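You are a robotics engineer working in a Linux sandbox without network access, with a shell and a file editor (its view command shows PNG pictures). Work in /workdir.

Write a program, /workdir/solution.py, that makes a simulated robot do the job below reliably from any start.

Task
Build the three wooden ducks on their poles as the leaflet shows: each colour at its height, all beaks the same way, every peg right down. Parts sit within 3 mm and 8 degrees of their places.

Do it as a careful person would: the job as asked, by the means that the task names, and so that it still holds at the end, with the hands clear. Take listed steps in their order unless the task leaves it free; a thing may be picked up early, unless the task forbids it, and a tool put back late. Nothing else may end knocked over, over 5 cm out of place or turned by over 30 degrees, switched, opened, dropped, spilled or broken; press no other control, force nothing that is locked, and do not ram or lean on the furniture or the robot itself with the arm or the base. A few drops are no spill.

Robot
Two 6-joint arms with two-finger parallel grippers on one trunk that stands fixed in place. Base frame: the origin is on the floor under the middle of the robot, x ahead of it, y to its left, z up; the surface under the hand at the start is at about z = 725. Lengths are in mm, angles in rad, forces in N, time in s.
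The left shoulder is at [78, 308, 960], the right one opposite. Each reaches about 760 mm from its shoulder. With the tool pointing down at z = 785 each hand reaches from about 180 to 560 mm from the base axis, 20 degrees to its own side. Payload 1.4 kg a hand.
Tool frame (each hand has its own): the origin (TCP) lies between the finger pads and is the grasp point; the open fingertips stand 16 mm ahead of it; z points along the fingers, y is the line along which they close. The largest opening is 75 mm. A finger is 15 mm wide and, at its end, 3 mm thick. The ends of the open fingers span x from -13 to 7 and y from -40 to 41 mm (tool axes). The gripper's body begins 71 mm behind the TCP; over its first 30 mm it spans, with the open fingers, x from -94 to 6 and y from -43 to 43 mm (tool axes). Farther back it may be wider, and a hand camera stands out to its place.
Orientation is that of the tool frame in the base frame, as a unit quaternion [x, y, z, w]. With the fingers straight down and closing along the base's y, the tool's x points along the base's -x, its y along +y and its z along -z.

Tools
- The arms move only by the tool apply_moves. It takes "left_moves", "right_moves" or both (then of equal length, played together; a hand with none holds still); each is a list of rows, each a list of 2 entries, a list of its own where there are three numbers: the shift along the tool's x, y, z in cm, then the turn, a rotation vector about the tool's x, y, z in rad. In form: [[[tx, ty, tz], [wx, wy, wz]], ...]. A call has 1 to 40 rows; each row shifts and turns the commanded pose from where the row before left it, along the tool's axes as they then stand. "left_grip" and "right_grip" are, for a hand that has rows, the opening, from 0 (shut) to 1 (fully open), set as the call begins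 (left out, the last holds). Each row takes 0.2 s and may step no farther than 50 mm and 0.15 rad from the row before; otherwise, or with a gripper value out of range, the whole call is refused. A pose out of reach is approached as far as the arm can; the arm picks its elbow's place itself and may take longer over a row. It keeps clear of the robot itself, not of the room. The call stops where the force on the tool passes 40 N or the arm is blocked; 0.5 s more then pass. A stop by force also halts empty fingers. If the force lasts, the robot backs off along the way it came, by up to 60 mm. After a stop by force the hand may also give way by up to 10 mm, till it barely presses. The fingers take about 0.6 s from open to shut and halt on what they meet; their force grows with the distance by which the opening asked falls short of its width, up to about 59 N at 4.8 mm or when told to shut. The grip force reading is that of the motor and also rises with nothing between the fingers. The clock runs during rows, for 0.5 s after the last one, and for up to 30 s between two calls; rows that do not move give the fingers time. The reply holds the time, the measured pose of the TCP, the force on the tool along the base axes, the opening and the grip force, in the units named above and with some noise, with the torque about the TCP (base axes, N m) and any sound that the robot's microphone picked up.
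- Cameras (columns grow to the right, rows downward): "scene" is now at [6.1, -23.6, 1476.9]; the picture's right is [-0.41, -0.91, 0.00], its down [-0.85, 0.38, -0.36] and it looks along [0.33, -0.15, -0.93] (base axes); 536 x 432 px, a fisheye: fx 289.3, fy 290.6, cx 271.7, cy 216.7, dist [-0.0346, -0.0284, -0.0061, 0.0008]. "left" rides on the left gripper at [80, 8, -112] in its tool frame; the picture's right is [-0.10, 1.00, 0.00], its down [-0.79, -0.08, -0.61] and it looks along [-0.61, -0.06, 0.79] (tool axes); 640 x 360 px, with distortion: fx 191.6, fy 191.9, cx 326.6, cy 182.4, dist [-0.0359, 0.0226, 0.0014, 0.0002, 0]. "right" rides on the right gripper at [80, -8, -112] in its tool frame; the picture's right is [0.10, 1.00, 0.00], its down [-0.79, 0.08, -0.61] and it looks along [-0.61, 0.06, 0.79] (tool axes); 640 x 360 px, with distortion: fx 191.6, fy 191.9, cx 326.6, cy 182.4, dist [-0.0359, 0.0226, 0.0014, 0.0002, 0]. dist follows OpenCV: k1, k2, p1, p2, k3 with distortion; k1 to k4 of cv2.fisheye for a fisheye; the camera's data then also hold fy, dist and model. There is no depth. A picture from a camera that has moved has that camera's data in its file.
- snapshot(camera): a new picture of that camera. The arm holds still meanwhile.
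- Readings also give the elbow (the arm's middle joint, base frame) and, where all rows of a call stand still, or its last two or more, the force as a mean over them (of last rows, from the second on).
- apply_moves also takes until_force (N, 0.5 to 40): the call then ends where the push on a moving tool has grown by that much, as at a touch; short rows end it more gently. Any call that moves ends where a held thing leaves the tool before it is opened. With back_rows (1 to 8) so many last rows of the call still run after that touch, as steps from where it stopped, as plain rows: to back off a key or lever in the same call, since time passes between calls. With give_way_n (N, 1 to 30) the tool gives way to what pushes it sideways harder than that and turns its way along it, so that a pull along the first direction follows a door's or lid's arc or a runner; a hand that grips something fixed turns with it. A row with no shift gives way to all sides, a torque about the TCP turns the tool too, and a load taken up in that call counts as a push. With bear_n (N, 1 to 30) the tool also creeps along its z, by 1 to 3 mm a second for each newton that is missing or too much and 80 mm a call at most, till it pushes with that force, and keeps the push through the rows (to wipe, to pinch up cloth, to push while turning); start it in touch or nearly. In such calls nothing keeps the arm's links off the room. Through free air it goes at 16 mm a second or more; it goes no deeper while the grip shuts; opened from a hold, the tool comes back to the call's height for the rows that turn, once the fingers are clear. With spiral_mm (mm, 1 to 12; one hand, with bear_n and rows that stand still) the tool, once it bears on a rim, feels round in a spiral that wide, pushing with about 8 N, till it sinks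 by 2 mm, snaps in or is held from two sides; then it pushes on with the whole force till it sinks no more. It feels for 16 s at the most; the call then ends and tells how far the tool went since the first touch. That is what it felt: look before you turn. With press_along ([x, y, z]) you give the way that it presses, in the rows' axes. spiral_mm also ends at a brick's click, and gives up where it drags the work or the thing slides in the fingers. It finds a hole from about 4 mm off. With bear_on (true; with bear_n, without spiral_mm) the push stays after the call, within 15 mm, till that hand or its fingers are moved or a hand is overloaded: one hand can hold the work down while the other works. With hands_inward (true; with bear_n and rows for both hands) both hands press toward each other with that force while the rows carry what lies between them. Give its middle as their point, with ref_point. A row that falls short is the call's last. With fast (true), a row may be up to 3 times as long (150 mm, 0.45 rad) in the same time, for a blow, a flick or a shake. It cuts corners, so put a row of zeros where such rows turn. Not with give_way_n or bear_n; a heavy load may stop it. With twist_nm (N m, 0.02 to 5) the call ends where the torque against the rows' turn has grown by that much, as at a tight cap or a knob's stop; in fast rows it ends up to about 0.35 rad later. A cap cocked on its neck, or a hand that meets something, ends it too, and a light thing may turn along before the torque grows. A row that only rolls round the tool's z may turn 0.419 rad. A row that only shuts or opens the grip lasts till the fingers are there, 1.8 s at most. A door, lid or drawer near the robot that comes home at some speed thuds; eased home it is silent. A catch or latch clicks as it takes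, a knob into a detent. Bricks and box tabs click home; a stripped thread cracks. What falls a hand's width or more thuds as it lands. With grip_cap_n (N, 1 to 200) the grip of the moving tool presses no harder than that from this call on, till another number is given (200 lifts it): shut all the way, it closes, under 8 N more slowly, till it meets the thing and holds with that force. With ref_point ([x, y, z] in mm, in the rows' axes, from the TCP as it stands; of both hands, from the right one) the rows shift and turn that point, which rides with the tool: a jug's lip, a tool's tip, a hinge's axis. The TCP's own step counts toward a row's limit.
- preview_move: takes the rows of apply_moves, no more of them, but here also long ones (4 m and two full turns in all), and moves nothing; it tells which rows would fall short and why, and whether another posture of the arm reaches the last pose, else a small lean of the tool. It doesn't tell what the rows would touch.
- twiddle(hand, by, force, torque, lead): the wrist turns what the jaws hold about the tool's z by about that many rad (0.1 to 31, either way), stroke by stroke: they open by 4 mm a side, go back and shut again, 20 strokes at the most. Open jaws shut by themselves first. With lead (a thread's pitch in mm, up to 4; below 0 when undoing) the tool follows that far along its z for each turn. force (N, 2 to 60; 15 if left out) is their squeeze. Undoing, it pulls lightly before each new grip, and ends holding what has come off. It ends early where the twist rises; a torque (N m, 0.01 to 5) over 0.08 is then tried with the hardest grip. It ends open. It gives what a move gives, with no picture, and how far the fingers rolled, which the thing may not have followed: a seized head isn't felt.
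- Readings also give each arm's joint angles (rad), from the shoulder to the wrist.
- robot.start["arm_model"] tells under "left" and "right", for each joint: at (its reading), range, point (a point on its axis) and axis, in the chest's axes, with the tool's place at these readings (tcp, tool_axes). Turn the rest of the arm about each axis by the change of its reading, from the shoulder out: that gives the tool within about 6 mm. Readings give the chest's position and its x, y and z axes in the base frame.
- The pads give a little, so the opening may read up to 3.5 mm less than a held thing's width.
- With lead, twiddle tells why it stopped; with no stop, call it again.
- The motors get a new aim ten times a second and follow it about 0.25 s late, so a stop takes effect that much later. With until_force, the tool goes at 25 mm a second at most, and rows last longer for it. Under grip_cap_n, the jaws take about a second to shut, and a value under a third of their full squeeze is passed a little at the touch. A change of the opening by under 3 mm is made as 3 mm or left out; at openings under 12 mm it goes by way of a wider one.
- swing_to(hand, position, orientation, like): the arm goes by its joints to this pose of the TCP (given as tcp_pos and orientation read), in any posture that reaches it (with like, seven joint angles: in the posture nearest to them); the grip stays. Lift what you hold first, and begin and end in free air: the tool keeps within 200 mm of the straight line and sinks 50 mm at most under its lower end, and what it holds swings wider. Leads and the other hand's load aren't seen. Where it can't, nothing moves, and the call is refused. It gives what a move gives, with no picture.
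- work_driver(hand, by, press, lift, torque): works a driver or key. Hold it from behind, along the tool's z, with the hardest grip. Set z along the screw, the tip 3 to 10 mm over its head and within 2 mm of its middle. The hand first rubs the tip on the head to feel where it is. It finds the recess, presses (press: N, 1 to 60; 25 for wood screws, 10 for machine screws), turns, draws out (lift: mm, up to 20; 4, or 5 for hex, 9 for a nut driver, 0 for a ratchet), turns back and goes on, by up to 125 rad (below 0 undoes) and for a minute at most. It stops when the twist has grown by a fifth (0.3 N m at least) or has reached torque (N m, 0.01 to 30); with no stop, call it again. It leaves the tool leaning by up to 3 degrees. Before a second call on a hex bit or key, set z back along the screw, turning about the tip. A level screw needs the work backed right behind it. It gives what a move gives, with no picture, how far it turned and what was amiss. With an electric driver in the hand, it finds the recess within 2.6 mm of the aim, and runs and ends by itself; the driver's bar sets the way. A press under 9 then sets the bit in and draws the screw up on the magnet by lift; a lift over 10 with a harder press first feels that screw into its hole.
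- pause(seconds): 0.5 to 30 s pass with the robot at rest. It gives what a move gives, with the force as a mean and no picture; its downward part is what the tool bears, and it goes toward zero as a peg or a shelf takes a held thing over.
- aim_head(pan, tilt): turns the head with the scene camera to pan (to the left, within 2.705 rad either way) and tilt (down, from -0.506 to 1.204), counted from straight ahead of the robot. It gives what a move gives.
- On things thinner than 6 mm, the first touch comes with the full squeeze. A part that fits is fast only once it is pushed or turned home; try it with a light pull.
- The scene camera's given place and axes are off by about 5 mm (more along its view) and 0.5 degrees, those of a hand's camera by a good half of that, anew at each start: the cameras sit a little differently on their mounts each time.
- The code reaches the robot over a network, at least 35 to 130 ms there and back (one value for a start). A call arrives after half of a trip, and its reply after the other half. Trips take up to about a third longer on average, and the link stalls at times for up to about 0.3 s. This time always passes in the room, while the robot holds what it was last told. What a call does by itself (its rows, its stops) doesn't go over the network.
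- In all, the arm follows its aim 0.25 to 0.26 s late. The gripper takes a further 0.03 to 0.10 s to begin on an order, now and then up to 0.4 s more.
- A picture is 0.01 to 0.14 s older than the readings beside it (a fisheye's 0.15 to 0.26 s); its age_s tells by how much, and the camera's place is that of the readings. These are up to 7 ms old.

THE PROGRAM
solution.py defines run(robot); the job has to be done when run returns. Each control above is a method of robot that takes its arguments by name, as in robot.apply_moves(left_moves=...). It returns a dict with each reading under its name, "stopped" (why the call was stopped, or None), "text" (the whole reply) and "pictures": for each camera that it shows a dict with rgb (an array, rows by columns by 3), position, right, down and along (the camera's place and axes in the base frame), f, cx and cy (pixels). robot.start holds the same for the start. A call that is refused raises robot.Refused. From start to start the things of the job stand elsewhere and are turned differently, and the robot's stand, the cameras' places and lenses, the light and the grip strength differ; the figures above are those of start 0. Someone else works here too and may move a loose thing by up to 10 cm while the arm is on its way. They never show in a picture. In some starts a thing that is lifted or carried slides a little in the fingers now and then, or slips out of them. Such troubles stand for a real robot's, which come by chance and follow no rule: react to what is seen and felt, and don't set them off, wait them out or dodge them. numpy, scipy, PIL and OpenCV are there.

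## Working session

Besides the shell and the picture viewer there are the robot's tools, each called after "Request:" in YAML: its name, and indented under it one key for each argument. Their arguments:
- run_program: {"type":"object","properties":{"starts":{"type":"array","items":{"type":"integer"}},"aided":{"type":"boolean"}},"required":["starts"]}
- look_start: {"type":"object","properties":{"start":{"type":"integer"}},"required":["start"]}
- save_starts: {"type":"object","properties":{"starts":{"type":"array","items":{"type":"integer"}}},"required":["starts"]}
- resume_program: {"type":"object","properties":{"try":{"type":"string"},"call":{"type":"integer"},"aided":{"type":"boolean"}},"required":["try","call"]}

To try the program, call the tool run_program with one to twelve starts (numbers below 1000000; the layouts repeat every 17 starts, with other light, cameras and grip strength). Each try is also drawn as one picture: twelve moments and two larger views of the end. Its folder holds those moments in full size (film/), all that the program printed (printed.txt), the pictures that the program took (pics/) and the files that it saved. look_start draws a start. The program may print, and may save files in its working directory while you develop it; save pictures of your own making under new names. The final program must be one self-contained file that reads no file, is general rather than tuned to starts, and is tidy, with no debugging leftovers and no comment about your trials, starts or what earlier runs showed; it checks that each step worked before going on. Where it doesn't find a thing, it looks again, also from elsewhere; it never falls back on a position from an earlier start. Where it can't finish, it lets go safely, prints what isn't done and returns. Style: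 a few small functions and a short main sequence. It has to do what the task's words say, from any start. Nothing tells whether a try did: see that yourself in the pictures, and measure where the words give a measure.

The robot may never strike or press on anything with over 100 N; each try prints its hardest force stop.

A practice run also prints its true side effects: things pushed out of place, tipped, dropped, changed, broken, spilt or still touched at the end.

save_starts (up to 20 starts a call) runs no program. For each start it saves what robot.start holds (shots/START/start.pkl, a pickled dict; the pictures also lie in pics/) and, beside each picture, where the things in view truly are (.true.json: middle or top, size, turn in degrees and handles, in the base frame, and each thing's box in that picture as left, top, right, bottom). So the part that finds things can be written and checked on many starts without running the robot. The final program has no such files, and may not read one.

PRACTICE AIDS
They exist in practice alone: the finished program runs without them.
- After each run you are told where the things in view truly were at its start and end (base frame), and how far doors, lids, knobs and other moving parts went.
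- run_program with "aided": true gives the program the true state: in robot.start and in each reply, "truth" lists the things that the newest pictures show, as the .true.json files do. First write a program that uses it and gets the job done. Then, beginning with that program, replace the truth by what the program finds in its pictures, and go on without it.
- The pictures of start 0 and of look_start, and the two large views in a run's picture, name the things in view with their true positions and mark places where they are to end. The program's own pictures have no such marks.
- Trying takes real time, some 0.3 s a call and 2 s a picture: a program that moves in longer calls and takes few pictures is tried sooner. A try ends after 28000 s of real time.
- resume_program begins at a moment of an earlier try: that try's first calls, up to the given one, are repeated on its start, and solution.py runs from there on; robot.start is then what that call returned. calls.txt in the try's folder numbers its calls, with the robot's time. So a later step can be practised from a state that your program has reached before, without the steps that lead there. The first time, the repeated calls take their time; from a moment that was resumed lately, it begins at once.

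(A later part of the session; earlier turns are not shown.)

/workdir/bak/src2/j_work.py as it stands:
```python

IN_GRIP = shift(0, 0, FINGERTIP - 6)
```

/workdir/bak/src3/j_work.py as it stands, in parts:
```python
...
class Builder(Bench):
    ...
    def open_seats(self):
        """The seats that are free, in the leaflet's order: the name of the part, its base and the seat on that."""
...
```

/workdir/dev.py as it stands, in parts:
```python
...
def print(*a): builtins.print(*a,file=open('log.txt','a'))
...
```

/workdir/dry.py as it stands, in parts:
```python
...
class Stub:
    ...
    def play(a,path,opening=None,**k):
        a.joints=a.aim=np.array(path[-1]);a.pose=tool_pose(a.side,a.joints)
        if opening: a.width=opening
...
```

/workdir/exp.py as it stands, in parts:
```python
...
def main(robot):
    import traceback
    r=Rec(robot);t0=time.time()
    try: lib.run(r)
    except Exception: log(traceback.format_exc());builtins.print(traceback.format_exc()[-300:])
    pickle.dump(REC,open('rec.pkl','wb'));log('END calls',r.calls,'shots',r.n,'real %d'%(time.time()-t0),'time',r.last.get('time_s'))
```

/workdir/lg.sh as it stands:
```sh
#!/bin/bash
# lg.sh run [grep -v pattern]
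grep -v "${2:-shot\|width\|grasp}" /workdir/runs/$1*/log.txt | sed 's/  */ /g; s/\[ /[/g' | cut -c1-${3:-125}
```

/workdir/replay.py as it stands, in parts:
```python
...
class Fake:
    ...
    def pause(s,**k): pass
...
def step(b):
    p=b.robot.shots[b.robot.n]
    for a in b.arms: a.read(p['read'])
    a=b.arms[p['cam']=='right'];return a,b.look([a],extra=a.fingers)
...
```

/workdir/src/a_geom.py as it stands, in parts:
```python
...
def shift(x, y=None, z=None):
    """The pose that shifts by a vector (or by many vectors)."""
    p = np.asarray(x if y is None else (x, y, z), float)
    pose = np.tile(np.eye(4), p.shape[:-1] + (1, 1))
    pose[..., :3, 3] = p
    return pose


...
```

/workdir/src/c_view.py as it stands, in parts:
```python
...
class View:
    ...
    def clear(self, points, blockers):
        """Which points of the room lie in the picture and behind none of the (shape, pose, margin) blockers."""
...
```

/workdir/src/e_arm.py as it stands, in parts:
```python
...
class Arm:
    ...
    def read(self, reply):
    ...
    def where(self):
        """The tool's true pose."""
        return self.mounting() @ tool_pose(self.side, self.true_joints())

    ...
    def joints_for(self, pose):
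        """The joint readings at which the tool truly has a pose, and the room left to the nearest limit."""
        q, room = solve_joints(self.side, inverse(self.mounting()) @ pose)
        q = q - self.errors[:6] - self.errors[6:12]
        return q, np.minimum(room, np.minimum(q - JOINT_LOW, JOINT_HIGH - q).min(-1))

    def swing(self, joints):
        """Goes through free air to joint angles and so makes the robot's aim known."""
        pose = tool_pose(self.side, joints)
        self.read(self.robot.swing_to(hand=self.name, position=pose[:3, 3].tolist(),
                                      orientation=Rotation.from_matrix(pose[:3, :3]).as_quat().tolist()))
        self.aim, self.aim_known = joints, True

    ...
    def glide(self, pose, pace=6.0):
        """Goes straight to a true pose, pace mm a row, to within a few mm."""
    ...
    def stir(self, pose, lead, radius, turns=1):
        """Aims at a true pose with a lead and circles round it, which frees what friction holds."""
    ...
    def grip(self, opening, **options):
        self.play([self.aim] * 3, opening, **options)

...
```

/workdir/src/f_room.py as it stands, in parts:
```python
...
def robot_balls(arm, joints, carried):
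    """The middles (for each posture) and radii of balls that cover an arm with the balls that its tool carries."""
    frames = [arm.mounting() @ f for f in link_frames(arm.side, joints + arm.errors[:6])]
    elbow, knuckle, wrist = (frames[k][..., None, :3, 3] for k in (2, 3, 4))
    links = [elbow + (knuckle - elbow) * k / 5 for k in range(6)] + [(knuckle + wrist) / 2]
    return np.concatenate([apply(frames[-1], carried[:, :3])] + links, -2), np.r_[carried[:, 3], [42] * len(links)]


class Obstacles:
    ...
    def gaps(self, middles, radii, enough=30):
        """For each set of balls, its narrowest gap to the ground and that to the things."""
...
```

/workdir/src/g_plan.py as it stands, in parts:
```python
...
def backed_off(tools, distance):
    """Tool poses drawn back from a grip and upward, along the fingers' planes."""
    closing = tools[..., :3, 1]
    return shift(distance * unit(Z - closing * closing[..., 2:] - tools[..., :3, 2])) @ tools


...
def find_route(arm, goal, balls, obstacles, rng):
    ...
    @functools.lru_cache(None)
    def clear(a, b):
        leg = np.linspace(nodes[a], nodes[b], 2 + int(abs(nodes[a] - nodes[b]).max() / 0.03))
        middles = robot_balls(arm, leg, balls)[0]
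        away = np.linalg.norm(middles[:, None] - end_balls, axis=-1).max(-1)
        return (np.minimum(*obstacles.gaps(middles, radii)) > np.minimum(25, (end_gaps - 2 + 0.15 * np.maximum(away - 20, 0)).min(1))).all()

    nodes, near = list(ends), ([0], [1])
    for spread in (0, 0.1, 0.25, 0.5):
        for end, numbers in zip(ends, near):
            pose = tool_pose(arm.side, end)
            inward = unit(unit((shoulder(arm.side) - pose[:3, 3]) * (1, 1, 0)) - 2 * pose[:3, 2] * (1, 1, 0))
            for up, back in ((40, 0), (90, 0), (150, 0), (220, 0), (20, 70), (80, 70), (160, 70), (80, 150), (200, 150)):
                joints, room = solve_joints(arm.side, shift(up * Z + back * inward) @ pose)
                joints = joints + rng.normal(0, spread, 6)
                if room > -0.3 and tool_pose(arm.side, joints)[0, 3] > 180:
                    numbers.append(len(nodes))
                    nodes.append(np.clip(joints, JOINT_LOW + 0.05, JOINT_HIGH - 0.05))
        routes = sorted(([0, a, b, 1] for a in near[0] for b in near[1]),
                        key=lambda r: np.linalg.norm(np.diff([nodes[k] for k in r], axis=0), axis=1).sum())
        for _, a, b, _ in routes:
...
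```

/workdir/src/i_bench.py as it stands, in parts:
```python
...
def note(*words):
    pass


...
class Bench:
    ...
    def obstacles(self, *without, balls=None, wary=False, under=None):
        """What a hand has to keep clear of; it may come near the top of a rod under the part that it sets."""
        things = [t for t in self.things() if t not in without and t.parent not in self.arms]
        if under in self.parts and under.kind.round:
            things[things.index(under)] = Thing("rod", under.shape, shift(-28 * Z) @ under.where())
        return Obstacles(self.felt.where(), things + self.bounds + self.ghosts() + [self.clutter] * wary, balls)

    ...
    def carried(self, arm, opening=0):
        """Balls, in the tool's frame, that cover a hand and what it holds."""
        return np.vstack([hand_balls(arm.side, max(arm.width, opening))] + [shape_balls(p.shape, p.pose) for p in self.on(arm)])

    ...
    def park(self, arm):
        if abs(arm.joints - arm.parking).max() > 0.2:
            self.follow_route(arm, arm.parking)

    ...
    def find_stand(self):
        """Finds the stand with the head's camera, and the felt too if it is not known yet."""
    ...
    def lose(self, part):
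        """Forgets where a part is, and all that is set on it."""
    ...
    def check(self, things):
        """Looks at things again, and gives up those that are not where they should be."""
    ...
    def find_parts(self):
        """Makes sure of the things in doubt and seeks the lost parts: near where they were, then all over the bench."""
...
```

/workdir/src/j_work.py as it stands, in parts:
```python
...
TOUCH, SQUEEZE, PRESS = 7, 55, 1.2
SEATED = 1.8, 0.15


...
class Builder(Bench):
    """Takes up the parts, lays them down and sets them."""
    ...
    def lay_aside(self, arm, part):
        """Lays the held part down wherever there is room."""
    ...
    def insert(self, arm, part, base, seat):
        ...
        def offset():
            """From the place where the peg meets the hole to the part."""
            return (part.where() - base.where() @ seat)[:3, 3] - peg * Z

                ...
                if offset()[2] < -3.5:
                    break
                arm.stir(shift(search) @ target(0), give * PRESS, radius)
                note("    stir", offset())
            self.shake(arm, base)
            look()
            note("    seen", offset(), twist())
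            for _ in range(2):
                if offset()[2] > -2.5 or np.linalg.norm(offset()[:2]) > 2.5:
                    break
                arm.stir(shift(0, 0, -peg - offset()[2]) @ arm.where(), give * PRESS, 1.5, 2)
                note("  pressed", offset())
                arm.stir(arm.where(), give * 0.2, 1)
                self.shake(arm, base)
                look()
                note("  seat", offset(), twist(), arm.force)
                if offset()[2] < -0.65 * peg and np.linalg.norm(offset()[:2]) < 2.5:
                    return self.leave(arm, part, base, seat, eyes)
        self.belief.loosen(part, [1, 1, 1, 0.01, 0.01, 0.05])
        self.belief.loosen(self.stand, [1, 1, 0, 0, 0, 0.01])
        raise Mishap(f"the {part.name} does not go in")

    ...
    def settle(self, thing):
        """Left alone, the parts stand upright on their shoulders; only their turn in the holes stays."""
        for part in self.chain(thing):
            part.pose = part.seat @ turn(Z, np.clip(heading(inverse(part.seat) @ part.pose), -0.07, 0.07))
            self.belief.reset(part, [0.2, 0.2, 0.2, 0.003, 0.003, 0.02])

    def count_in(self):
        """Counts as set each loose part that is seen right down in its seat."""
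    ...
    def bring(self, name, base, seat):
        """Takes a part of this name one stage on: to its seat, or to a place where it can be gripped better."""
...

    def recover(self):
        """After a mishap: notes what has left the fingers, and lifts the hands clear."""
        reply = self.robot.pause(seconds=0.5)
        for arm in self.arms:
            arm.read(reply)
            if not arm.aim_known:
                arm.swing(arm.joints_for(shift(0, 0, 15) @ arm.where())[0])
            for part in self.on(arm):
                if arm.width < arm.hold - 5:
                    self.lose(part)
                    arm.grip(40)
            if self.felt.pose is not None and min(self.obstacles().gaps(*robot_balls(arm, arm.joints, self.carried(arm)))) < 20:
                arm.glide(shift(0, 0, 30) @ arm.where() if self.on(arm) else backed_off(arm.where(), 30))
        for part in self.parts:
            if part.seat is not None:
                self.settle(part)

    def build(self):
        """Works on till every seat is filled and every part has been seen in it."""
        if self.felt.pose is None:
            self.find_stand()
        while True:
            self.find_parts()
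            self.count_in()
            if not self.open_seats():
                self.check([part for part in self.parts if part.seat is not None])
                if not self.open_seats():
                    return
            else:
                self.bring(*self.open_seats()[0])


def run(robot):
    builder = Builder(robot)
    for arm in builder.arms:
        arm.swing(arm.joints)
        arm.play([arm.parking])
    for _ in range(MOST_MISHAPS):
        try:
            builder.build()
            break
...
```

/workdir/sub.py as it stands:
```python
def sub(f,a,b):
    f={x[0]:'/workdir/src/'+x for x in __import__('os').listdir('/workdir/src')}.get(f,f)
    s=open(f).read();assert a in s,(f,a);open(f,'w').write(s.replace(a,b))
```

```bash
cd /workdir; for s in 13 16; do ./lg.sh 030_start$s "shot\|again\|found\|width\|grasp\|drift\|lookout\|pressed\|lean" 100 | sed 's/ at \[.*call/ c/; s/ z \[.*call/ c/' | tr '\n' ';' | sed 's/PICK/\nPICK/g; s/ stir [^;]*;/ s/g' | cut -c1-400; echo; done
```

```text
PICK short pole right cost 0.8 level 0 skew 0.00 c 73;TO 3 cost 0.4 [570.29 141.16 770. ] c 84; hover 7 [0.41 -1.38 1.89] [-0.39 -1.99 0. ] [0.39 0.62 0.04]; s seen [-0.37 -0.4 -6.74] [0.72 0.19 -0.05]; seat [-0.31 -0.09 -11.56] [0.97 0.47 -0.12] [-5.1 -5.2 0.5]; after 0.81 [0.04 0.17 0.53 -0.12 0.01 -1.64];
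PICK middle pole right cost 0.1 level 0 skew 0.00 c 119;TO 3 cost 0.1 [569.87 -52.98 770. ] c 130; hover 4 [2.48 0.67 4.05] [-0.7 -0.71 0. ] [0.25 0.06 -0.27]; s seen [-0.2 -0.69 -4.34] [0.59 -0.06 -0.2 ]; seat [-0.47 -0.74 -11.6 ] [1.88 -0.18 -0.53] [0.5 0.7 -0.6]; after 0.66 [-0.18 -0.03 0.64 -0.05 0.05 -0.65];
PICK long pole right cost 0.2 level 0 skew 0.00 c 156;TO 3 cost 0.0 [569.36 44.89 770. ] c 167; hover 7 [2.93 3.2 7.18] [-1.52 0.49 0. ] [-0.12 -0.25 0.05]; s s s seen [-0.3 -0.14 -5.1 ] [0.57 -0.21 -0.07]; seat [0.01 -0.08 -10.91] [0.76 -0.48 -0.62] [-4. -4. 0.4]; after 0.78 [-0.06 -0.02 0.56 -0.11 0.03 -1.06];
PICK red body left cost 1.2 level 0 skew 0.00 c 198;TO 0 cost 0.7 [569.18 141.48 840.23] c 211; hover 0 [1.82 -1.59 5.08] [-0.6 -0.08 0. ] [-0.05 0.21 -1.18]; seen [-0.77 -0.12 -4.43] [2.89 -1.91 -0.98]; seat [0.89 -0.87 -9.54] [-0.09 0.16 -1.09] [6.2 -0.4 0.2]; after 0.86 [-0.16 0.01 0.37 -0.03 0.07 -0.29];
PICK blue body right cost 0.8 level 0 skew 0.00 c 237;TO 0 cost 0.7 [569.93 -54.05 870.13] c 248; hover 4 [1.73 1.94 3.71] [0.47 0.58 0. ] [-0.32 -0.08 -0. ]; seen [0.24 -0.76 -4.95] [2.22 1.8 -0.53]; seat [1.09 0.12 -11.42] [-0.64 0.06 -0.24] [0.1 0. 0. ]; after 0.80 [-0. -0.03 0.61 0. 0. 0.11];
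PICK yellow body left cost 2.9 level 1 skew 0.00 c 275;TO 36 cost 3.3 [482.86 66.18 745.44] c 286; lowest 734.9383873074395;
PICK yellow body right cost 0.6 level 0 skew 0.00 c 298;TO 0 cost 0.7 [570.14 44.1 900.18] c 309; hover 2 [-0.4 0.61 1.97] [-0.57 0.42 0. ] [0.2 0.35 0.41]; seen [-0.43 0.54 -9.31] [2.55 2.83 0.56]; seat [-0.4 0.31 -11. ] [3.2 2.59 1.44] [-0.2 0.4 2.4]; after 0.79 [0.11 -0.01 -0.05 0.01 0.05 0.9 ];
PICK neck left cost 0.2 level 0 skew 0.00 c 338;TO 0 cost 0.1 [570.32 160.44 862.72] c 349; hover 7 [1.69 0.59 2.27] [0.18 0.93 0. ] [0.06 0.15 -0.91]; seen [-0.43 -0.34 -6.45] [3.88 -1.16 -2.45]; seat [-0.39 -0.56 -9.38] [1.3 -2.71 -3.69] [0.5 0.8 1.3]; after 0.82 [-0.07 0.12 0.48 -0.05 0.03 -3.8 ];
PICK neck right cost 1.5 level 0 skew 0.00 c 379;TO 0 cost 0.4 [571.89 -32.7 892.79] c 390; hover 3 [2.49 1.64 4.32] [0.2 0.49 0. ] [-0.64 -0.01 0.67]; seen [-0.52 -0.12 -7.39] [3.33 1.04 -0.81]; seat [-0.68 -0.12 -8.86] [1.77 1.26 -0.9 ] [-1.5 -1.1 1.2]; after 0.74 [-0.05 0.15 0.15 -0.05 -0.01 0.26];
PICK neck right cost 1.1 level 0 skew 0.00 c 416;TO 3 cost 0.0 [570.56 64.49 922.88] c 427; hover 3 [0.94 0.55 0.58] [0.71 0.43 0. ] [0.31 0.21 -0.07]; seen [0.53 -0.08 -7.24] [1.33 1.57 0.01]; seat [0.57 0.13 -5.49] [1.15 0.43 -0.1 ] [0.4 -0.4 2.2]; seat [1.52 -0.2 -9.17] [-0.47 -2.33 -0.62] [0.8 1.6 0. ]; after 0.74 [-0.04 -0.12 0.42 0.01 -0.03 -0.11];
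PICK head left cost 0.6 level 0 skew 0.00 c 459;TO 0 cost 0.2 [566.47 164.2 898.85] c 470; hover 6 [2.01 -0.78 4.63] [-0.72 0.04 0. ] [-0.7 -0.07 -0.95]; seen [-1.64 0.11 -6.18] [3.61 -1.8 -1.02]; seat [-0.09 -0.34 -9.09] [1.46 -1.42 1.19] [1.6 -1.1 0.7]; after 0.81 [0.05 0.12 0.92 0.01 0.02 1.09];
PICK head left cost 1.8 level 0 skew 0.00 c 501;TO 0 cost 1.6 [569.05 -32.49 929.13] c 512;MISHAP the head has slid in the fingers, or its seat has moved call 516;TO 0 cost 1.3 [569.55 -32.48 928.3 ] c 517; hover 1 [0.94 0.06 3.35] [-0.35 0.7 0. ] [0.09 0.08 -0.16]; seen [-0.09 -0.12 -8.22] [3. -2.99 -0.68]; seat [0.18 -0.17 -9.61] [0.08 -1.07 -0.75] [2. -2.5 0.3]; after 0.83 [0.12 0.04 0.63 0.02 
PICK head left cost 0.2 level 0 skew 0.00 c 540;TO 0 cost 0.0 [569.07 63.53 958.94] c 551; hover 4 [0.75 -1.17 2.04] [-0.15 -0.8 0. ] [-0.06 -0.08 -0.27]; seen [0.12 0.45 -9.03] [2.81 -2.57 -1.75]; seat [-0.37 0.72 -9.16] [3.26 -3.06 -0.44] [0.6 -2.1 -0.4]; after 0.88 [0.09 0.06 0.79 0.01 0.02 -1.35];


PICK short pole right cost 0.5 level 0 skew 0.00 c 34;TO 3 cost 0.0 [518.32 43.08 770. ] c 44; hover 4 [1.49 1.79 3.38] [-0.61 0.39 0. ] [-0.08 -0.03 -0.12]; s s seen [-0.67 -0.03 -4.3 ] [0.37 -0.11 -0.44]; seat [0.03 0.32 -11.78] [0.47 -0.43 -0.82] [-2.2 -1.3 0.1]; after 0.75 [0.11 0.06 0.19 -0.01 -0.04 -1.79];
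PICK middle pole right cost 0.1 level 0 skew 0.00 c 73;TO 3 cost 0.0 [518.01 -151.07 770. ] c 84; hover 4 [4.67 0.92 4.47] [0.3 -0.47 0. ] [-0.27 -0.21 1.82]; s s seen [-0.32 -0.24 -4.4 ] [0.35 0.43 -0.3 ]; seat [-0.17 -0.39 -11.47] [0.84 0.19 -0.7 ] [1.9 1.6 -0.9]; after 0.74 [0.02 0.03 0.3 0.01 -0.02 -0.34];
PICK long pole right cost 0.2 level 0 skew 0.00 c 111;TO 3 cost 0.0 [518.01 -53.15 770. ] c 122; hover 2 [1.63 0.36 2.28] [-0.17 -0.6 0. ] [0.42 0.13 0.13]; s s s seen [-0.41 -0.19 -2.72] [0.87 -0.06 -0.13]; seat [-0.59 -0.28 -12.03] [1.45 -0.21 -0.62] [-0.5 1. 0.2]; after 0.65 [0.16 0.18 0.06 0.03 -0.08 -1.49];
PICK red body right cost 1.2 level 0 skew 0.00 c 148;TO 0 cost 1.1 [518.39 44.47 840.14] c 161; hover 3 [0.73 1.27 2.35] [-0.12 0.29 0. ] [0.42 0.1 -0.14]; seen [-2.74 -0.51 -7.66] [1.6 2.06 -0.53]; hover 1 [2.06 1.48 4.92] [0.3 -0.57 0. ] [-0.3 -0.15 -0.74]; seen [-3.61 -0.6 -5.94] [1.4 3.97 -1.53]; hover 3 [1.99 1.36 4.18] [0.5 -0.37 0. ] [-0.02 -0.05 -0.26]; seen [-0.3 -0.29 -7.85] [3.92 2.95 -
PICK blue body left cost 2.2 level 1 skew 0.00 c 203;TO 23 cost 2.2 [418.14 -21.11 736. ] c 214; lowest 735.5579432293031;
PICK blue body right cost 0.7 level 0 skew 0.00 c 230;TO 0 cost 0.7 [518.12 -151.81 870.09] c 241; hover 1 [0.55 1.88 3.09] [-0.39 0.7 0. ] [0.01 -0.12 -0.02]; s s s seen [3.37 -0.67 0.18] [-0.77 0.25 -1.14]; hover 2 [2.19 1.99 5.69] [0.45 -0.19 0. ] [-0.6 -0.28 -1.23]; seen [-0.52 -1.27 -6.36] [2.74 2.68 -0.58]; seat [0.28 -0.68 -11.5 ] [0.97 2.94 0.36] [0.7 0.1 -0.5]; after 0.77 [-0.09 0.09 0.47
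PICK yellow body left cost 2.9 level 1 skew 0.00 c 282;TO 11 cost 3.1 [431.11 -0.87 745.44] c 293; lowest 733.9903220002053;
PICK yellow body left cost 1.8 level 0 skew 0.00 c 305;TO 0 cost 0.6 [518.54 -54.19 900.08] c 315; hover 0 [0.35 -0.35 0.76] [0.27 -0.27 0. ] [0.55 -0.59 0.54]; seen [0.08 0.46 -10.52] [2.75 -2.75 0.53]; seat [-0.03 0.42 -10.84] [2.74 -2.45 0.63] [0.2 -0.6 -1.1]; after 0.85 [-0. 0.05 1.05 0.18 -0.01 0.57];
PICK neck right cost 0.3 level 0 skew 0.00 c 336;TO 0 cost 0.2 [518.3 62.09 862.84] c 347; hover 5 [1.67 1.43 2.97] [0.22 0.45 0. ] [-0.31 -0.01 -2.27]; seen [-1.07 -0.17 -7.31] [2.79 1.72 -4.28]; seat [-0.17 -0.33 -9.16] [-0.2 -2.14 -3.74] [0.7 1.3 1.1]; after 0.80 [-0.05 0.15 0.6 -0.03 -0.02 -6.23];
PICK neck right cost 0.7 level 0 skew 0.00 c 373;TO 0 cost 0.6 [517.83 -131.61 892.73] c 384; hover 2 [3.11 1.7 5.03] [-0.2 0.47 0. ] [-0.33 -0.14 0.16]; seen [-0.68 -0.07 -7.3 ] [4.2 1.11 -0. ]; seat [-0.43 -0.29 -9.15] [2.54 0.89 -0.4 ] [1. 1. 1.1]; after 0.62 [-0.03 -0. 0.29 -0.02 0.01 0.65];
PICK neck right cost 0.9 level 0 skew 0.00 c 407;TO 3 cost 0.4 [519.38 -33.73 922.97] c 418; hover 3 [1.45 0.24 2.92] [-0.04 -0.76 0. ] [-0.12 0.03 0.2 ]; seen [-0.09 -0.23 -8.1 ] [1.84 0.97 -1.36]; seat [-0. -0.28 -8.74] [1.34 0.01 -1.54] [-2.6 -1. -1. ]; after 0.89 [-0.08 0.14 0.48 -0.02 -0.02 -2.33];
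PICK head left cost 0.3 level 0 skew 0.00 c 444;TO 0 cost 0.1 [518.26 63.7 898.81] c 455; hover 4 [3.46 -0.62 5.72] [-0.06 0.9 0. ] [-0.94 0.31 -0.69]; seen [-1.09 0.47 -8.61] [3.8 -2.06 -1.34]; seat [-1. 0.52 -9.18] [2.72 -1.82 0.21] [3.3 -3.5 -0.1]; after 0.74 [0.08 -0.04 0.2 0.07 -0. 0.27];
PICK head right cost 2.2 level 0 skew 0.00 c 484;TO 0 cost 1.9 [519.62 -130.34 928.99] c 495; hover 3 [0.36 0.66 1.22] [-0.33 0.45 0. ] [0.36 0.13 -0.17]; seen [-0.49 0.23 -5.3 ] [4.81 1.02 -0.32]; seat [0.61 -1.06 -8.35] [3.78 1.01 -1.65] [-4. -2.9 -1.5]; after 0.80 [-0.03 0.02 0.34 0.03 0.01 -2.16];
PICK head left cost 2.1 level 1 skew 0.00 c 521;TO 18 cost 2.0 [413.66 281.68 736. ] c 534; lowest 733.8698715436689;
PICK head left cost 0.3 level 0 skew 0.00 c 546;TO 0 cost 0.0 [517.38 -34.68 959.29] c 556; hover 2 [1.66 -0.6 3.53] [0.37 0.07 0. ] [-0.3 0.57 -1.19]; seen [-0.74 0.46 -6.68] [2.52 -1.36 -1.32]; seat [-0.24 -0.23 -9.27] [2.08 -0.83 -0.5 ] [-2. 4.3 -1.3]; after 0.77 [-0.09 0.01 0.88 0.05 0.03 -0.36];
```

```bash
cd /workdir; python3 - <<'E'
from sub import sub
s=open('src/j_work.py').read();a=s.index('    def recover(')
s=s[:a]+'''    def recover(self):
        """After a mishap: notes what has left the fingers, and lifts the hands clear."""
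        reply = self.robot.pause(seconds=0.5)
        for arm in self.arms:
            arm.read(reply)
            if not arm.aim_known:
                with contextlib.suppress(self.robot.Refused):
                    arm.swing(arm.joints_for(shift(0, 0, 10) @ arm.where())[0])
            for part in self.on(arm):
                if arm.width < arm.hold - 5:
                    self.lose(part)
                    arm.grip(40)
            if self.felt.pose is not None and min(self.obstacles().gaps(*robot_balls(arm, arm.joints, self.carried(arm)))) < 10:
                arm.glide(shift(0, 0, 30) @ arm.where() if self.on(arm) else backed_off(arm.where(), 30))
        for part in self.parts:
            if part.seat is not None:
                self.settle(part)

    def work(self):
        """Does the next piece of the work; tells whether all is done and has been seen so."""
        if self.felt.pose is None:
            self.find_stand()
        self.find_parts()
        self.count_in()
        if self.open_seats():
            self.bring(*self.open_seats()[0])
            return False
        self.check(self.parts)
        return not self.open_seats()

    def withdraw(self):
        """Lays down what is still held and takes the hands away."""
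        for arm in self.arms:
            for part in self.on(arm):
                self.lay_aside(arm, part)
            self.park(arm)
        return True

    def persist(self, step):
        """Repeats a step, through mishaps, till it is done or no more parts get set."""
        most, idle, troubled = 0, 0, False
        while idle < PATIENCE:
            try:
                if troubled:
                    troubled = False
                    self.recover()
                if step():
                    return
            except (Mishap, self.robot.Refused) as mishap:
                print(f"Trying again: {mishap}")
                note("MISHAP", mishap, "call", self.robot.calls)
                troubled = True
            count = sum(part.seat is not None for part in self.parts)
            most, idle = max(most, count), 0 if count > most else idle + 1


def run(robot):
    builder = Builder(robot)
    for arm in builder.arms:
        arm.swing(arm.joints)
        arm.play([arm.parking])
    builder.persist(builder.work)
    builder.persist(builder.withdraw)
    for name, _, _ in builder.open_seats():
        print(f"Not done: the {name} and what goes on it")
'''
s=s.replace("SEATED = 1.8, 0.15","SEATED = 1.8, 0.15\nPATIENCE = 8")
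s=s.replace("np.linalg.norm(offset()[:2]) > 2.5","np.linalg.norm(offset()[:2]) > 4.5").replace("np.linalg.norm(offset()[:2]) < 2.5","np.linalg.norm(offset()[:2]) < 4.5")
open('src/j_work.py','w').write(s)
sub('g',"for spread in (0, 0.1, 0.25, 0.5):","for spread in (0, 0.1, 0.25, 0.1, 0.25, 0.5):")
sub('g',"((40, 0), (90, 0), (150, 0), (220, 0), (20, 70), (80, 70), (160, 70), (80, 150), (200, 150))","((40, 0), (90, 0), (150, 0), (220, 0), (20, 70), (80, 70), (160, 70), (80, 150), (200, 150), (120, -50))")
sub('exp.py',"'time',r.last.get('time_s'))","'time',r.last.get('time_s'),'cpu %d'%time.process_time(),'MB',__import__('resource').getrusage(0).ru_maxrss//1024)")
E
cat > sm.sh <<'E'
#!/bin/bash
# sm.sh run: compact summary of a run's log
./lg.sh $1 "shot\|again\|found\|width\|grasp\|drift\|lookout \|pressed\|lean\|lowest" 150 | sed 's/ at \[.*call/ c/; s/ z \[.*call/ c/; s/ level 0//; s/ skew 0.00//; s/^ hover \([0-9]\).*/ h\1/; s/^ seen \[[^ ]* [^ ]* \([^] ]*\).*/ \1/; s/^ seat \[[^ ]* [^ ]* \([^] ]*\).*/ S\1/; s/^ stir.*/ s/; s/^ after \([^ ]*\).*/ OK\1/; s/^\(TO [0-9]* \)cost \([^ ]*\).*/ \1\2/' | tr '\n' ';' | sed 's/PICK/\nP/g; s/MISHAP/\n  MISHAP/g; s/;//g' | cut -c1-${2:-300}; echo
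E
chmod +x sm.sh; ./sm.sh 030_start13; grep -n "found" runs/030_start13/log.txt | cut -c1-70
```

```text
P short pole right cost 0.8 c 73 TO 3 0.4 h7 s -6.74 S-11.56 OK0.81
P middle pole right cost 0.1 c 119 TO 3 0.1 h4 s -4.34 S-11.6 OK0.66
P long pole right cost 0.2 c 156 TO 3 0.0 h7 s s s -5.1 S-10.91 OK0.78
P red body left cost 1.2 c 198 TO 0 0.7 h0 -4.43 S-9.54 OK0.86
P blue body right cost 0.8 c 237 TO 0 0.7 h4 -4.95 S-11.42 OK0.80
P yellow body left cost 2.9 level 1 c 275 TO 36 3.3
P yellow body right cost 0.6 c 298 TO 0 0.7 h2 -9.31 S-11. OK0.79
P neck left cost 0.2 c 338 TO 0 0.1 h7 -6.45 S-9.38 OK0.82
P neck right cost 1.5 c 379 TO 0 0.4 h3 -7.39 S-8.86 OK0.74
P neck right cost 1.1 c 416 TO 3 0.0 h3 -7.24 S-5.49 S-9.17 OK0.74
P head left cost 0.6 c 459 TO 0 0.2 h6 -6.18 S-9.09 OK0.81
P head left cost 1.8 c 501 TO 0 1.6
  MISHAP the head has slid in the fingers, or its seat has moved call 516 TO 0 1.3 h1 -8.22 S-9.61 OK0.83
P head left cost 0.2 c 540 TO 0 0.0 h4 -9.03 S-9.16 OK0.88

29:  found long pole 0.84 [ 459.92 -295.84  812.72] 1.00
30:  found short pole 0.78 [ 460.09 -235.97  783.12] 1.00
31:  found neck 0.72 [ 584.3  -228.12  762.1 ] 1.00
32:  found neck 0.71 [ 572.26 -260.22  762.12] 1.00
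33:  found middle pole 0.71 [ 460.14 -176.01  798.03] 1.00
37:  found neck 0.52 [479.06 -85.92 762.17] 1.00
52:  found yellow body 0.61 [570.83 278.49 749.63] 1.00
55:  found head 0.86 [524.73 448.7  744.17] 1.00
56:  found red body 0.61 [508.51 276.92 751.13] 1.00
57:  found head 0.60 [459.89 402.84 743.01] 1.00
58:  found blue body 0.59 [424.17 146.46 749.73] 1.00
59:  found head 0.48 [450.19 326.01 744.14] 1.00
```

```bash
cd /workdir && ls && wc -l src/*.py && cat lib.py exp.py dev_solution.py sub.py sm.sh lg.sh
```

```text
__pycache__
ba.py
bak
calib.pkl
cams.pkl
dev.py
dev_solution.py
dry.py
exp.py
exp2.py
f29.sh
fdry.sh
kin.py
layouts.py
lg.sh
lib.py
masks.pkl
old
ov.py
pics
plot.py
poses.pkl
reach.py
replay.py
runs
shots
show.py
sm.sh
sol_build.py
solution.py
src
start0
sub.py
t13.py
t14.py
t15.py
t16.py
t17.py
t20.py
t21.py
t22.py
t23.py
t24.py
t25.py
t26.py
t27.py
t28.py
t29.py
t3.py
t30.py
t31.py
t32.py
t33.py
t34.py
t35.py
t36.py
t37.py
t38.py
t39.py
t40.py
t5.py
t6.py
t7.py
t8.py
v
views8.pkl
vis.py
zo.py
  127 src/a_geom.py
  120 src/b_shapes.py
  139 src/c_view.py
  127 src/d_map.py
  152 src/e_arm.py
   58 src/f_room.py
  228 src/g_plan.py
  157 src/h_find.py
  274 src/i_bench.py
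  347 src/j_work.py
 1729 total
import glob,sys,pickle,builtins,os,time
sys.path.insert(0,'/workdir')
for f in sorted(glob.glob('/workdir/src/*.py')): exec(compile(open(f).read(),f,'exec'))
np.set_printoptions(precision=2,suppress=True,linewidth=190)
from plot import *
def log(*a): builtins.print(*a,file=open('log.txt','a'))
def draw(view,things,solids,sc=2):
    im=cv2.resize(np.clip(view.image[:,:,::-1],0,255).astype(np.uint8),None,fx=sc,fy=sc,interpolation=cv2.INTER_CUBIC).copy()
    for t in things:
        o=Outline(view,t.shape,t.where(),view.hands*(t.name!='finger')+[(s.shape,s.where(),s.blur) for s in solids if s is not t])
        for u in (view.project(o.point,t.where())+.5)*sc-.5: cv2.circle(im,tuple(np.round(u*16).astype(int)),9,(255,0,255) if t.name!='finger' else (0,255,255),-1,cv2.LINE_AA,4)
    return im
def load(run,i): return pickle.load(open(glob.glob(f'/workdir/runs/{run}*')[0]+f'/shot{i:03d}.pkl','rb'))
import lib
from lib import *
D=np.radians
lib.note=log
class Rec:
    def __init__(s,r): s.r=r;s.start=r.start;s.Refused=r.Refused;s.last=dict(r.start);s.n=0;s.calls=0;s.truth=None
    def __getattr__(s,k):
        def f(**kw):
            o=getattr(s.r,k)(**kw);s.calls+=1
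            if o.get('stopped'): log('STOP',k,o['stopped'])
            for l in o.get('text','').split('\n') if k!='snapshot' else ():
                if not l.startswith(('time_s','left_','right_','chest','head pan')) and 'joints allow' not in l: log('TEXT',s.calls,l[:200])
            if k=='snapshot':
                c=kw['camera'];p=dict(o['pictures'][c]);p['read']={k:v for k,v in s.last.items() if k not in('pictures','text')};p['cam']=c;p['truth']=s.truth=o.get('truth')
                pickle.dump(p,open(f'shot{s.n:03d}.pkl','wb'));s.n+=1
            else: s.last.update(o)
            return o
        return f
REC=[]
_look=Bench.look
def look(s,arms,*a,**k):
    b=[x.where() for x in arms];t0=time.process_time();sc=_look(s,arms,*a,**k);n=s.robot.n-len(arms)
    log('    shot',n,''.join(x.name[0] for x in arms),*[(x.where()[:3,3]-p[:3,3]).round(1) for x,p in zip(arms,b)],' '.join('%s %.2f'%(t.name[:8],v) for t,v in sc.items() if t in a or (v==v and (t is s.felt or t is s.stand))),'t %.1f'%(time.process_time()-t0))
    for j,(x,v) in enumerate(zip(arms,s.views)):
        REC.append(dict(i=n+j,arm=x.name,cam=v.pose,felt=s.felt.where(),things=[(t.name,t.where(),t.parent and t.parent.name,sc.get(t)) for t in s.things()],hands=[h[1] for h in v.hands],errors=x.errors))
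        cv2.imwrite(f'o{n+j:03d}.jpg',draw(v,[s.felt]+s.things(),s.things()),[1,80])
    return sc
Bench.look=look

def main(robot):
    import traceback
    r=Rec(robot);t0=time.time()
    try: lib.run(r)
    except Exception: log(traceback.format_exc());builtins.print(traceback.format_exc()[-300:])
    pickle.dump(REC,open('rec.pkl','wb'));log('END calls',r.calls,'shots',r.n,'real %d'%(time.time()-t0),'time',r.last.get('time_s'),'cpu %d'%time.process_time(),'MB',__import__('resource').getrusage(0).ru_maxrss//1024)
import sys
sys.path.insert(0,'/workdir')
import exp
def run(robot): exp.main(robot)
def sub(f,a,b):
    f={x[0]:'/workdir/src/'+x for x in __import__('os').listdir('/workdir/src')}.get(f,f)
    s=open(f).read();assert a in s,(f,a);open(f,'w').write(s.replace(a,b))
#!/bin/bash
# sm.sh run: compact summary of a run's log
./lg.sh $1 "shot\|again\|found\|width\|grasp\|drift\|lookout \|pressed\|lean\|lowest" 150 | sed 's/ at \[.*call/ c/; s/ z \[.*call/ c/; s/ level 0//; s/ skew 0.00//; s/^ hover \([0-9]\).*/ h\1/; s/^ seen \[[^ ]* [^ ]* \([^] ]*\).*/ \1/; s/^ seat \[[^ ]* [^ ]* \([^] ]*\).*/ S\1/; s/^ stir.*/ s/; s/^ after \([^ ]*\).*/ OK\1/; s/^\(TO [0-9]* \)cost \([^ ]*\).*/ \1\2/' | tr '\n' ';' | sed 's/PICK/\nP/g; s/MISHAP/\n  MISHAP/g; s/;//g' | cut -c1-${2:-300}; echo
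#!/bin/bash
# lg.sh run [grep -v pattern]
grep -v "${2:-shot\|width\|grasp}" /workdir/runs/$1*/log.txt | sed 's/  */ /g; s/\[ /[/g' | cut -c1-${3:-125}
```

```bash
cd /workdir && cat src/a_geom.py src/b_shapes.py
```

```text
import contextlib
import copy
import functools
import itertools

import cv2
import numpy as np
from scipy.linalg import block_diag
from scipy.spatial import ConvexHull
from scipy.spatial.distance import cdist
from scipy.spatial.transform import Rotation

# ---------------------------------------------------------------- rigid motions (mm, rad)

X, Y, Z = np.eye(3)


def unit(v):
    return v / (np.linalg.norm(v, axis=-1, keepdims=True) + 1e-12)


def shift(x, y=None, z=None):
    """The pose that shifts by a vector (or by many vectors)."""
    p = np.asarray(x if y is None else (x, y, z), float)
    pose = np.tile(np.eye(4), p.shape[:-1] + (1, 1))
    pose[..., :3, 3] = p
    return pose


def turn(axis, angle=1.0):
    """The pose that turns about an axis by an angle (or by many angles)."""
    vector = np.asarray(angle, float)[..., None] * np.asarray(axis, float)
    pose = np.tile(np.eye(4), vector.shape[:-1] + (1, 1))
    pose[..., :3, :3] = Rotation.from_rotvec(vector.reshape(-1, 3)).as_matrix().reshape(vector.shape + (3,))
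    return pose


def inverse(pose):
    return np.linalg.inv(pose)


def apply(pose, points):
    return np.asarray(points, float) @ np.swapaxes(pose[..., :3, :3], -1, -2) + (
        pose[:3, 3] if pose.ndim == 2 else pose[..., None, :3, 3])


def step_pose(step):
    """The pose of a small step: three shifts, then a rotation vector."""
    return shift(step[:3]) @ turn(step[3:])


def step_between(a, b):
    d = inverse(a) @ b
    return np.r_[d[:3, 3], Rotation.from_matrix(d[:3, :3]).as_rotvec()]


def adjoint(pose):
    """Carries a small step from a pose's own axes to those of its parent."""
    r = pose[:3, :3]
    return np.block([[r, np.cross(pose[:3, 3], r.T).T], [np.zeros((3, 3)), r]])


def heading(pose):
    return np.arctan2(pose[1, 0], pose[0, 0])


# ---------------------------------------------------------------- the arms' kinematics

JOINT_LOW = np.array([-2.583, -1.536, 0.035, -1.536, 0.035, -2.059])
JOINT_HIGH = np.array([3.019, 2.059, 3.054, 1.536, 3.107, 2.059])
POINT_DOWN = np.diag([-1.0, 1, -1, 1])
WRIST_IN_TOOL = np.array([-44, 0, -166.3])
HAND_ENDS = np.array([(0, 0, 0), (83, 0, -116), (-80, 0, -76)])


def shoulder(side):
    return np.array([60.0, 300 * side, 960])


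def link_frames(side, q):
    """The frames of the six joints and of the tool; side is 1 for the left arm, -1 for the right."""
    q = np.moveaxis(np.asarray(q, float), -1, 0)
    links = [shift(shoulder(side)) @ turn(Z, -side * q[0]),
             shift(20, 0, 0) @ turn(Y, q[1]),
             shift(0, 0, 264) @ turn(Y, q[2] - np.pi / 2),
             shift(245, 0, 60) @ turn(Y, q[3] - np.pi / 2),
             shift(0, 0, -74) @ turn(X, side * (q[4] - np.pi / 2)),
             turn(Z, side * q[5]),
             POINT_DOWN @ shift(-WRIST_IN_TOOL)]
    return list(itertools.accumulate(links, np.matmul))


def tool_pose(side, q):
    return link_frames(side, q)[-1]


def joint_jacobian(side, q):
    """The tool's step, in the base's axes and about its origin, for a turn of each joint."""
    frames = link_frames(side, q)
    axes = [f[:3, :3] @ a for f, a in zip(frames, (-side * Z, Y, Y, Y, side * X, side * Z))]
    return np.array([np.r_[np.cross(f[:3, 3], a), a] for f, a in zip(frames, axes)]).T


def solve_joints(side, pose):
    """Joint angles for tool poses, and the room left to the nearest limit or to the arm itself (below 0: out of reach)."""
    wrist = pose[..., :3, :3] @ WRIST_IN_TOOL + pose[..., :3, 3] - shoulder(side)
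    bearing = np.arctan2(wrist[..., 1], wrist[..., 0])
    a = turn(Z, -bearing) @ pose @ POINT_DOWN
    pitch = np.arctan2(a[..., 0, 2], a[..., 2, 2])
    out = np.hypot(wrist[..., 0], wrist[..., 1]) - 20 + 74 * np.sin(pitch)
    up = wrist[..., 2] + 74 * np.cos(pitch)
    upper, fore, span = 264, np.hypot(245, 60), np.hypot(out, up)
    bend = np.arccos(np.clip((span ** 2 - upper ** 2 - fore ** 2) / (2 * upper * fore), -1, 1))
    lift = np.arctan2(out, up) - np.arctan2(fore * np.sin(bend), upper + fore * np.cos(bend))
    elbow = bend + np.arctan2(60, 245)
    q = np.stack([-side * bearing, lift, elbow, (pitch - lift - elbow + 2 * np.pi) % (2 * np.pi) - np.pi,
                  np.pi / 2 - side * np.arcsin(np.clip(a[..., 1, 2], -1, 1)),
                  side * np.arctan2(a[..., 1, 0], a[..., 1, 1])], -1)
    along = np.stack([np.sin(lift) * np.cos(bearing), np.sin(lift) * np.sin(bearing), np.cos(lift)], -1)[..., None, :]
    hand = apply(pose, HAND_ENDS) - shoulder(side)
    folded = np.linalg.norm(hand - along * np.clip((hand * along).sum(-1, keepdims=True), 0, upper), axis=-1).min(-1)
    return q, np.min([(q - JOINT_LOW).min(-1), (JOINT_HIGH - q).min(-1), (upper + fore - span) / 100, (folded - 100) / 100], 0)


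def leaning(yaw, lean):
    """The tool pointing down, leant forward and then turned about the vertical."""
    return turn(Z, yaw) @ turn(Y, -np.asarray(lean)) @ POINT_DOWN

# ---------------------------------------------------------------- shapes

class Shape:
    """A solid made of convex pieces, with points along every edge that a picture can show."""

    def __init__(self, pieces, marks=(), spacing=1.5, rounding=0.0):
        self.pieces, self.rounding = [np.asarray(p, float) for p in pieces], rounding
        hulls = [ConvexHull(p) for p in self.pieces]
        self.planes = [np.unique(h.equations.round(6), axis=0) for h in hulls]
        edges = [(*h.points[np.intersect1d(h.simplices[i], h.simplices[j])], h.equations[i, :3], h.equations[j, :3])
                 for h in hulls for i, near in enumerate(h.neighbors) for j in near[near > i]
                 if h.equations[i, :3] @ h.equations[j, :3] < 0.9999]
        edges += [(a, b, normal, normal) for loop, normal in marks for a, b in zip(loop, np.roll(loop, -1, 0))]
        rows = []
        for a, b, n1, n2 in edges:
            count = max(1, round(np.linalg.norm(b - a) / spacing))
            rows += [(a + (b - a) * (k + 0.5) / count, (b - a) / count, n1, n2) for k in range(count)]
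        point, along, n1, n2 = np.moveaxis(np.array(rows), 1, 0)
        bend = (n1 * n2).sum(1)
        beyond = [point + 0.05 * a - 0.02 * unit(b - bend[:, None] * a) for a, b in ((n1, n2), (n2, n1))]
        real = (self.distance(beyond[0]) > 0) & (self.distance(beyond[1]) > 0)
        self.point, self.along, self.n1, self.n2 = point[real], along[real], n1[real], n2[real]
        self.sharp = ((bend < 0.6) | (bend > 0.99999))[real]
        self.corners = np.vstack(self.pieces)
        self.low, self.high = self.corners.min(0), self.corners.max(0)
        self.centre = (self.low + self.high) / 2
        self.radius = np.linalg.norm(self.corners - self.centre, axis=1).max()

    def distance(self, points):
        """A lower bound of the points' distance from the solid; below 0 inside it."""
        return np.min([(points @ p[:, :3].T + p[:, 3]).max(-1) for p in self.planes], 0)

    def hides(self, points, eye, grow=-0.05):
        """Which points the solid hides from an eye."""
        hidden = np.zeros(len(points), bool)
        sight = eye - points
        t = np.clip(((self.centre - points) * sight).sum(1) / (sight * sight).sum(1), 0, 1)
        near = np.linalg.norm(points + sight * t[:, None] - self.centre, axis=1) < self.radius + 2 * abs(grow)
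        for planes in self.planes if near.any() else ():
            a = points[near] @ planes[:, :3].T + planes[:, 3] - grow
            b = planes[:, :3] @ eye + planes[:, 3] - grow
            t = a / np.where(a == b, 1e-9, a - b)
            enters = np.where(a > 0, np.where(b > 0, 2, t), 0).max(1)
            leaves = np.where(b > 0, np.where(a > 0, -1, t), 1).min(1)
            hidden[near] |= enters < leaves
        return hidden

    def edges_seen(self, eye):
        """The edge points that an eye sees: their numbers, their places and which lie on the outline."""
        front1, front2 = (((eye - self.point) * n).sum(1) > 0 for n in (self.n1, self.n2))
        index = np.flatnonzero((front1 != front2) | (front1 & self.sharp))
        index = index[~self.hides(self.point[index], eye)]
        rim, n1, n2, point = (front1 != front2)[index], self.n1[index], self.n2[index], self.point[index]
        grazing = np.cross(self.along[index], eye - point)
        bulge = unit(np.where(rim[:, None], grazing * (grazing * (n1 + n2)).sum(1, keepdims=True), n1 + n2))
        return index, point + self.rounding * (bulge - (n1 + n2) / np.maximum(1 + (n1 * n2).sum(1), 0.7)[:, None]), rim


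def box(xs, ys, zs):
    return np.array(list(itertools.product(xs, ys, zs)), float)


def slab(profile, width):
    return np.array([(x, y, z) for x, z in profile for y in (-width / 2, width / 2)], float)


def square(x, y, z, width):
    return np.array([(-1, -1, 0), (1, -1, 0), (1, 1, 0), (-1, 1, 0)]) * width / 2 + (x, y, z)


def rod_shape(diameter, length, peg):
    """A round rod with a square peg at either end; its frame lies in the lower shoulder."""
    top = length - 2 * peg
    shaft = [(diameter / 2 * np.cos(a), diameter / 2 * np.sin(a), z) for a in np.arange(24) * np.pi / 12 for z in (0, top)]
    pegs = [np.vstack([square(0, 0, root - way, PEG_WIDTH), square(0, 0, root + way * (peg - CHAMFER), PEG_WIDTH),
                       square(0, 0, root + way * peg, PEG_WIDTH - 2 * CHAMFER)]) for root, way in ((0, -1), (top, 1))]
    return Shape([shaft] + pegs)


def finger_shape(side):
    """A finger whose pad lies in the plane y = 0."""
    shape = Shape([[(x, side * y, z) for z, xs, ys in pair for x in xs for y in ys]
                   for pair in zip(FINGER_SECTIONS, FINGER_SECTIONS[1:])])
    shape.sharp[:] = False
    return shape


# ---------------------------------------------------------------- the kit and the gripper

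TABLE_Z, FELT_Z = 725.0, 734.0
POLE_PEG, NECK_PEG, PEG_WIDTH, CHAMFER, HOLE_WIDTH = 12.0, 10.0, 8.0, 1.0, 8.6
STAND_HEIGHT, RACK_HEIGHT = 30.0, 14.0
STAND_HOLES, RACK_HOLES = (-97.2, 0.0, 97.2), (-60.0, 0.0, 60.0)
RACKS_ON_BOARD = (-100, -280, 0), (-25, -280, 0)
NECK_HOLE = (20.0, 0.0, 23.3)

FELT = Shape([box((-141, 141), (-406, 406), (-0.03, 0))], spacing=5)
BOARD = Shape([box((-145, 145), (-410, 410), (TABLE_Z - FELT_Z, 0))], spacing=50)
BEHIND = Shape([box((195, 500), (-700, 700), (-10, 400))], spacing=500)
ROOM = Shape([box((-300, 178), (-400, 400), (0, 883)), box((-300, 80), (-387, 387), (0, 971))]
             + [box((-300, 1000), (700 * side, 900 * side), (0, 1500)) for side in (1, -1)], spacing=2000)
CLUTTER = Shape([box((-200, 200), (-550, 550), (-10, 75)), box((-150, 25), (-395, -165), (0, 185))], spacing=500)
STAND = Shape([box((-45, 45), (-145, 145), (0, STAND_HEIGHT))],
              [(square(0, y, STAND_HEIGHT, HOLE_WIDTH), Z) for y in STAND_HOLES], spacing=3)
RACK = Shape([box((-18, 18), (-85, 85), (0, RACK_HEIGHT))], spacing=3)
BODY = Shape([slab([(-20.9, 0), (28.8, 0), (36.5, 6.7), (37.8, 12.5), (36.7, 17.8), (31.15, 23.3), (-13.7, 23.3),
                    (-36.7, 9.95)], 21.8),
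              slab([(-20.9, 0), (-13.7, 23.3), (-30.6, 24.4), (-36.7, 9.95)], 21.8),
              slab([(-36.7, 9.95), (-30.6, 24.4), (-49.6, 31.9)], 21.8)],
             [(square(*NECK_HOLE, HOLE_WIDTH), Z), (square(0, 0, 0, HOLE_WIDTH), -Z)], rounding=0.45)
HEAD = Shape([slab([(-11.95, 0), (11.6, 0), (13.7, 9.9), (6.4, 19.56), (-7.2, 19.56), (-14, 11.75)], 17.8),
              slab([(11, 1.9), (30.2, 3.7), (29.45, 6.5), (11, 11)], 9.7)],
             [(square(0, 0, 0, HOLE_WIDTH), -Z)], rounding=0.4)

FINGERTIP = 15.1
FINGER_SECTIONS = [(FINGERTIP, (-5.3, 6.5), (0, 2.8)), (-11.5, (-28, 6.4), (0.6, 7.7)), (-42, (-49.5, 6.4), (1, 20.4)),
                   (-53, (-63, 7), (1.5, 23.8))]
FINGERS = {side: finger_shape(side) for side in (-1, 1)}
PALM = Shape([box((-94, 8), (-62, 62), (-70, -52)), box((-94, 8), (-43, 43), (-170, -70))], spacing=50)
```

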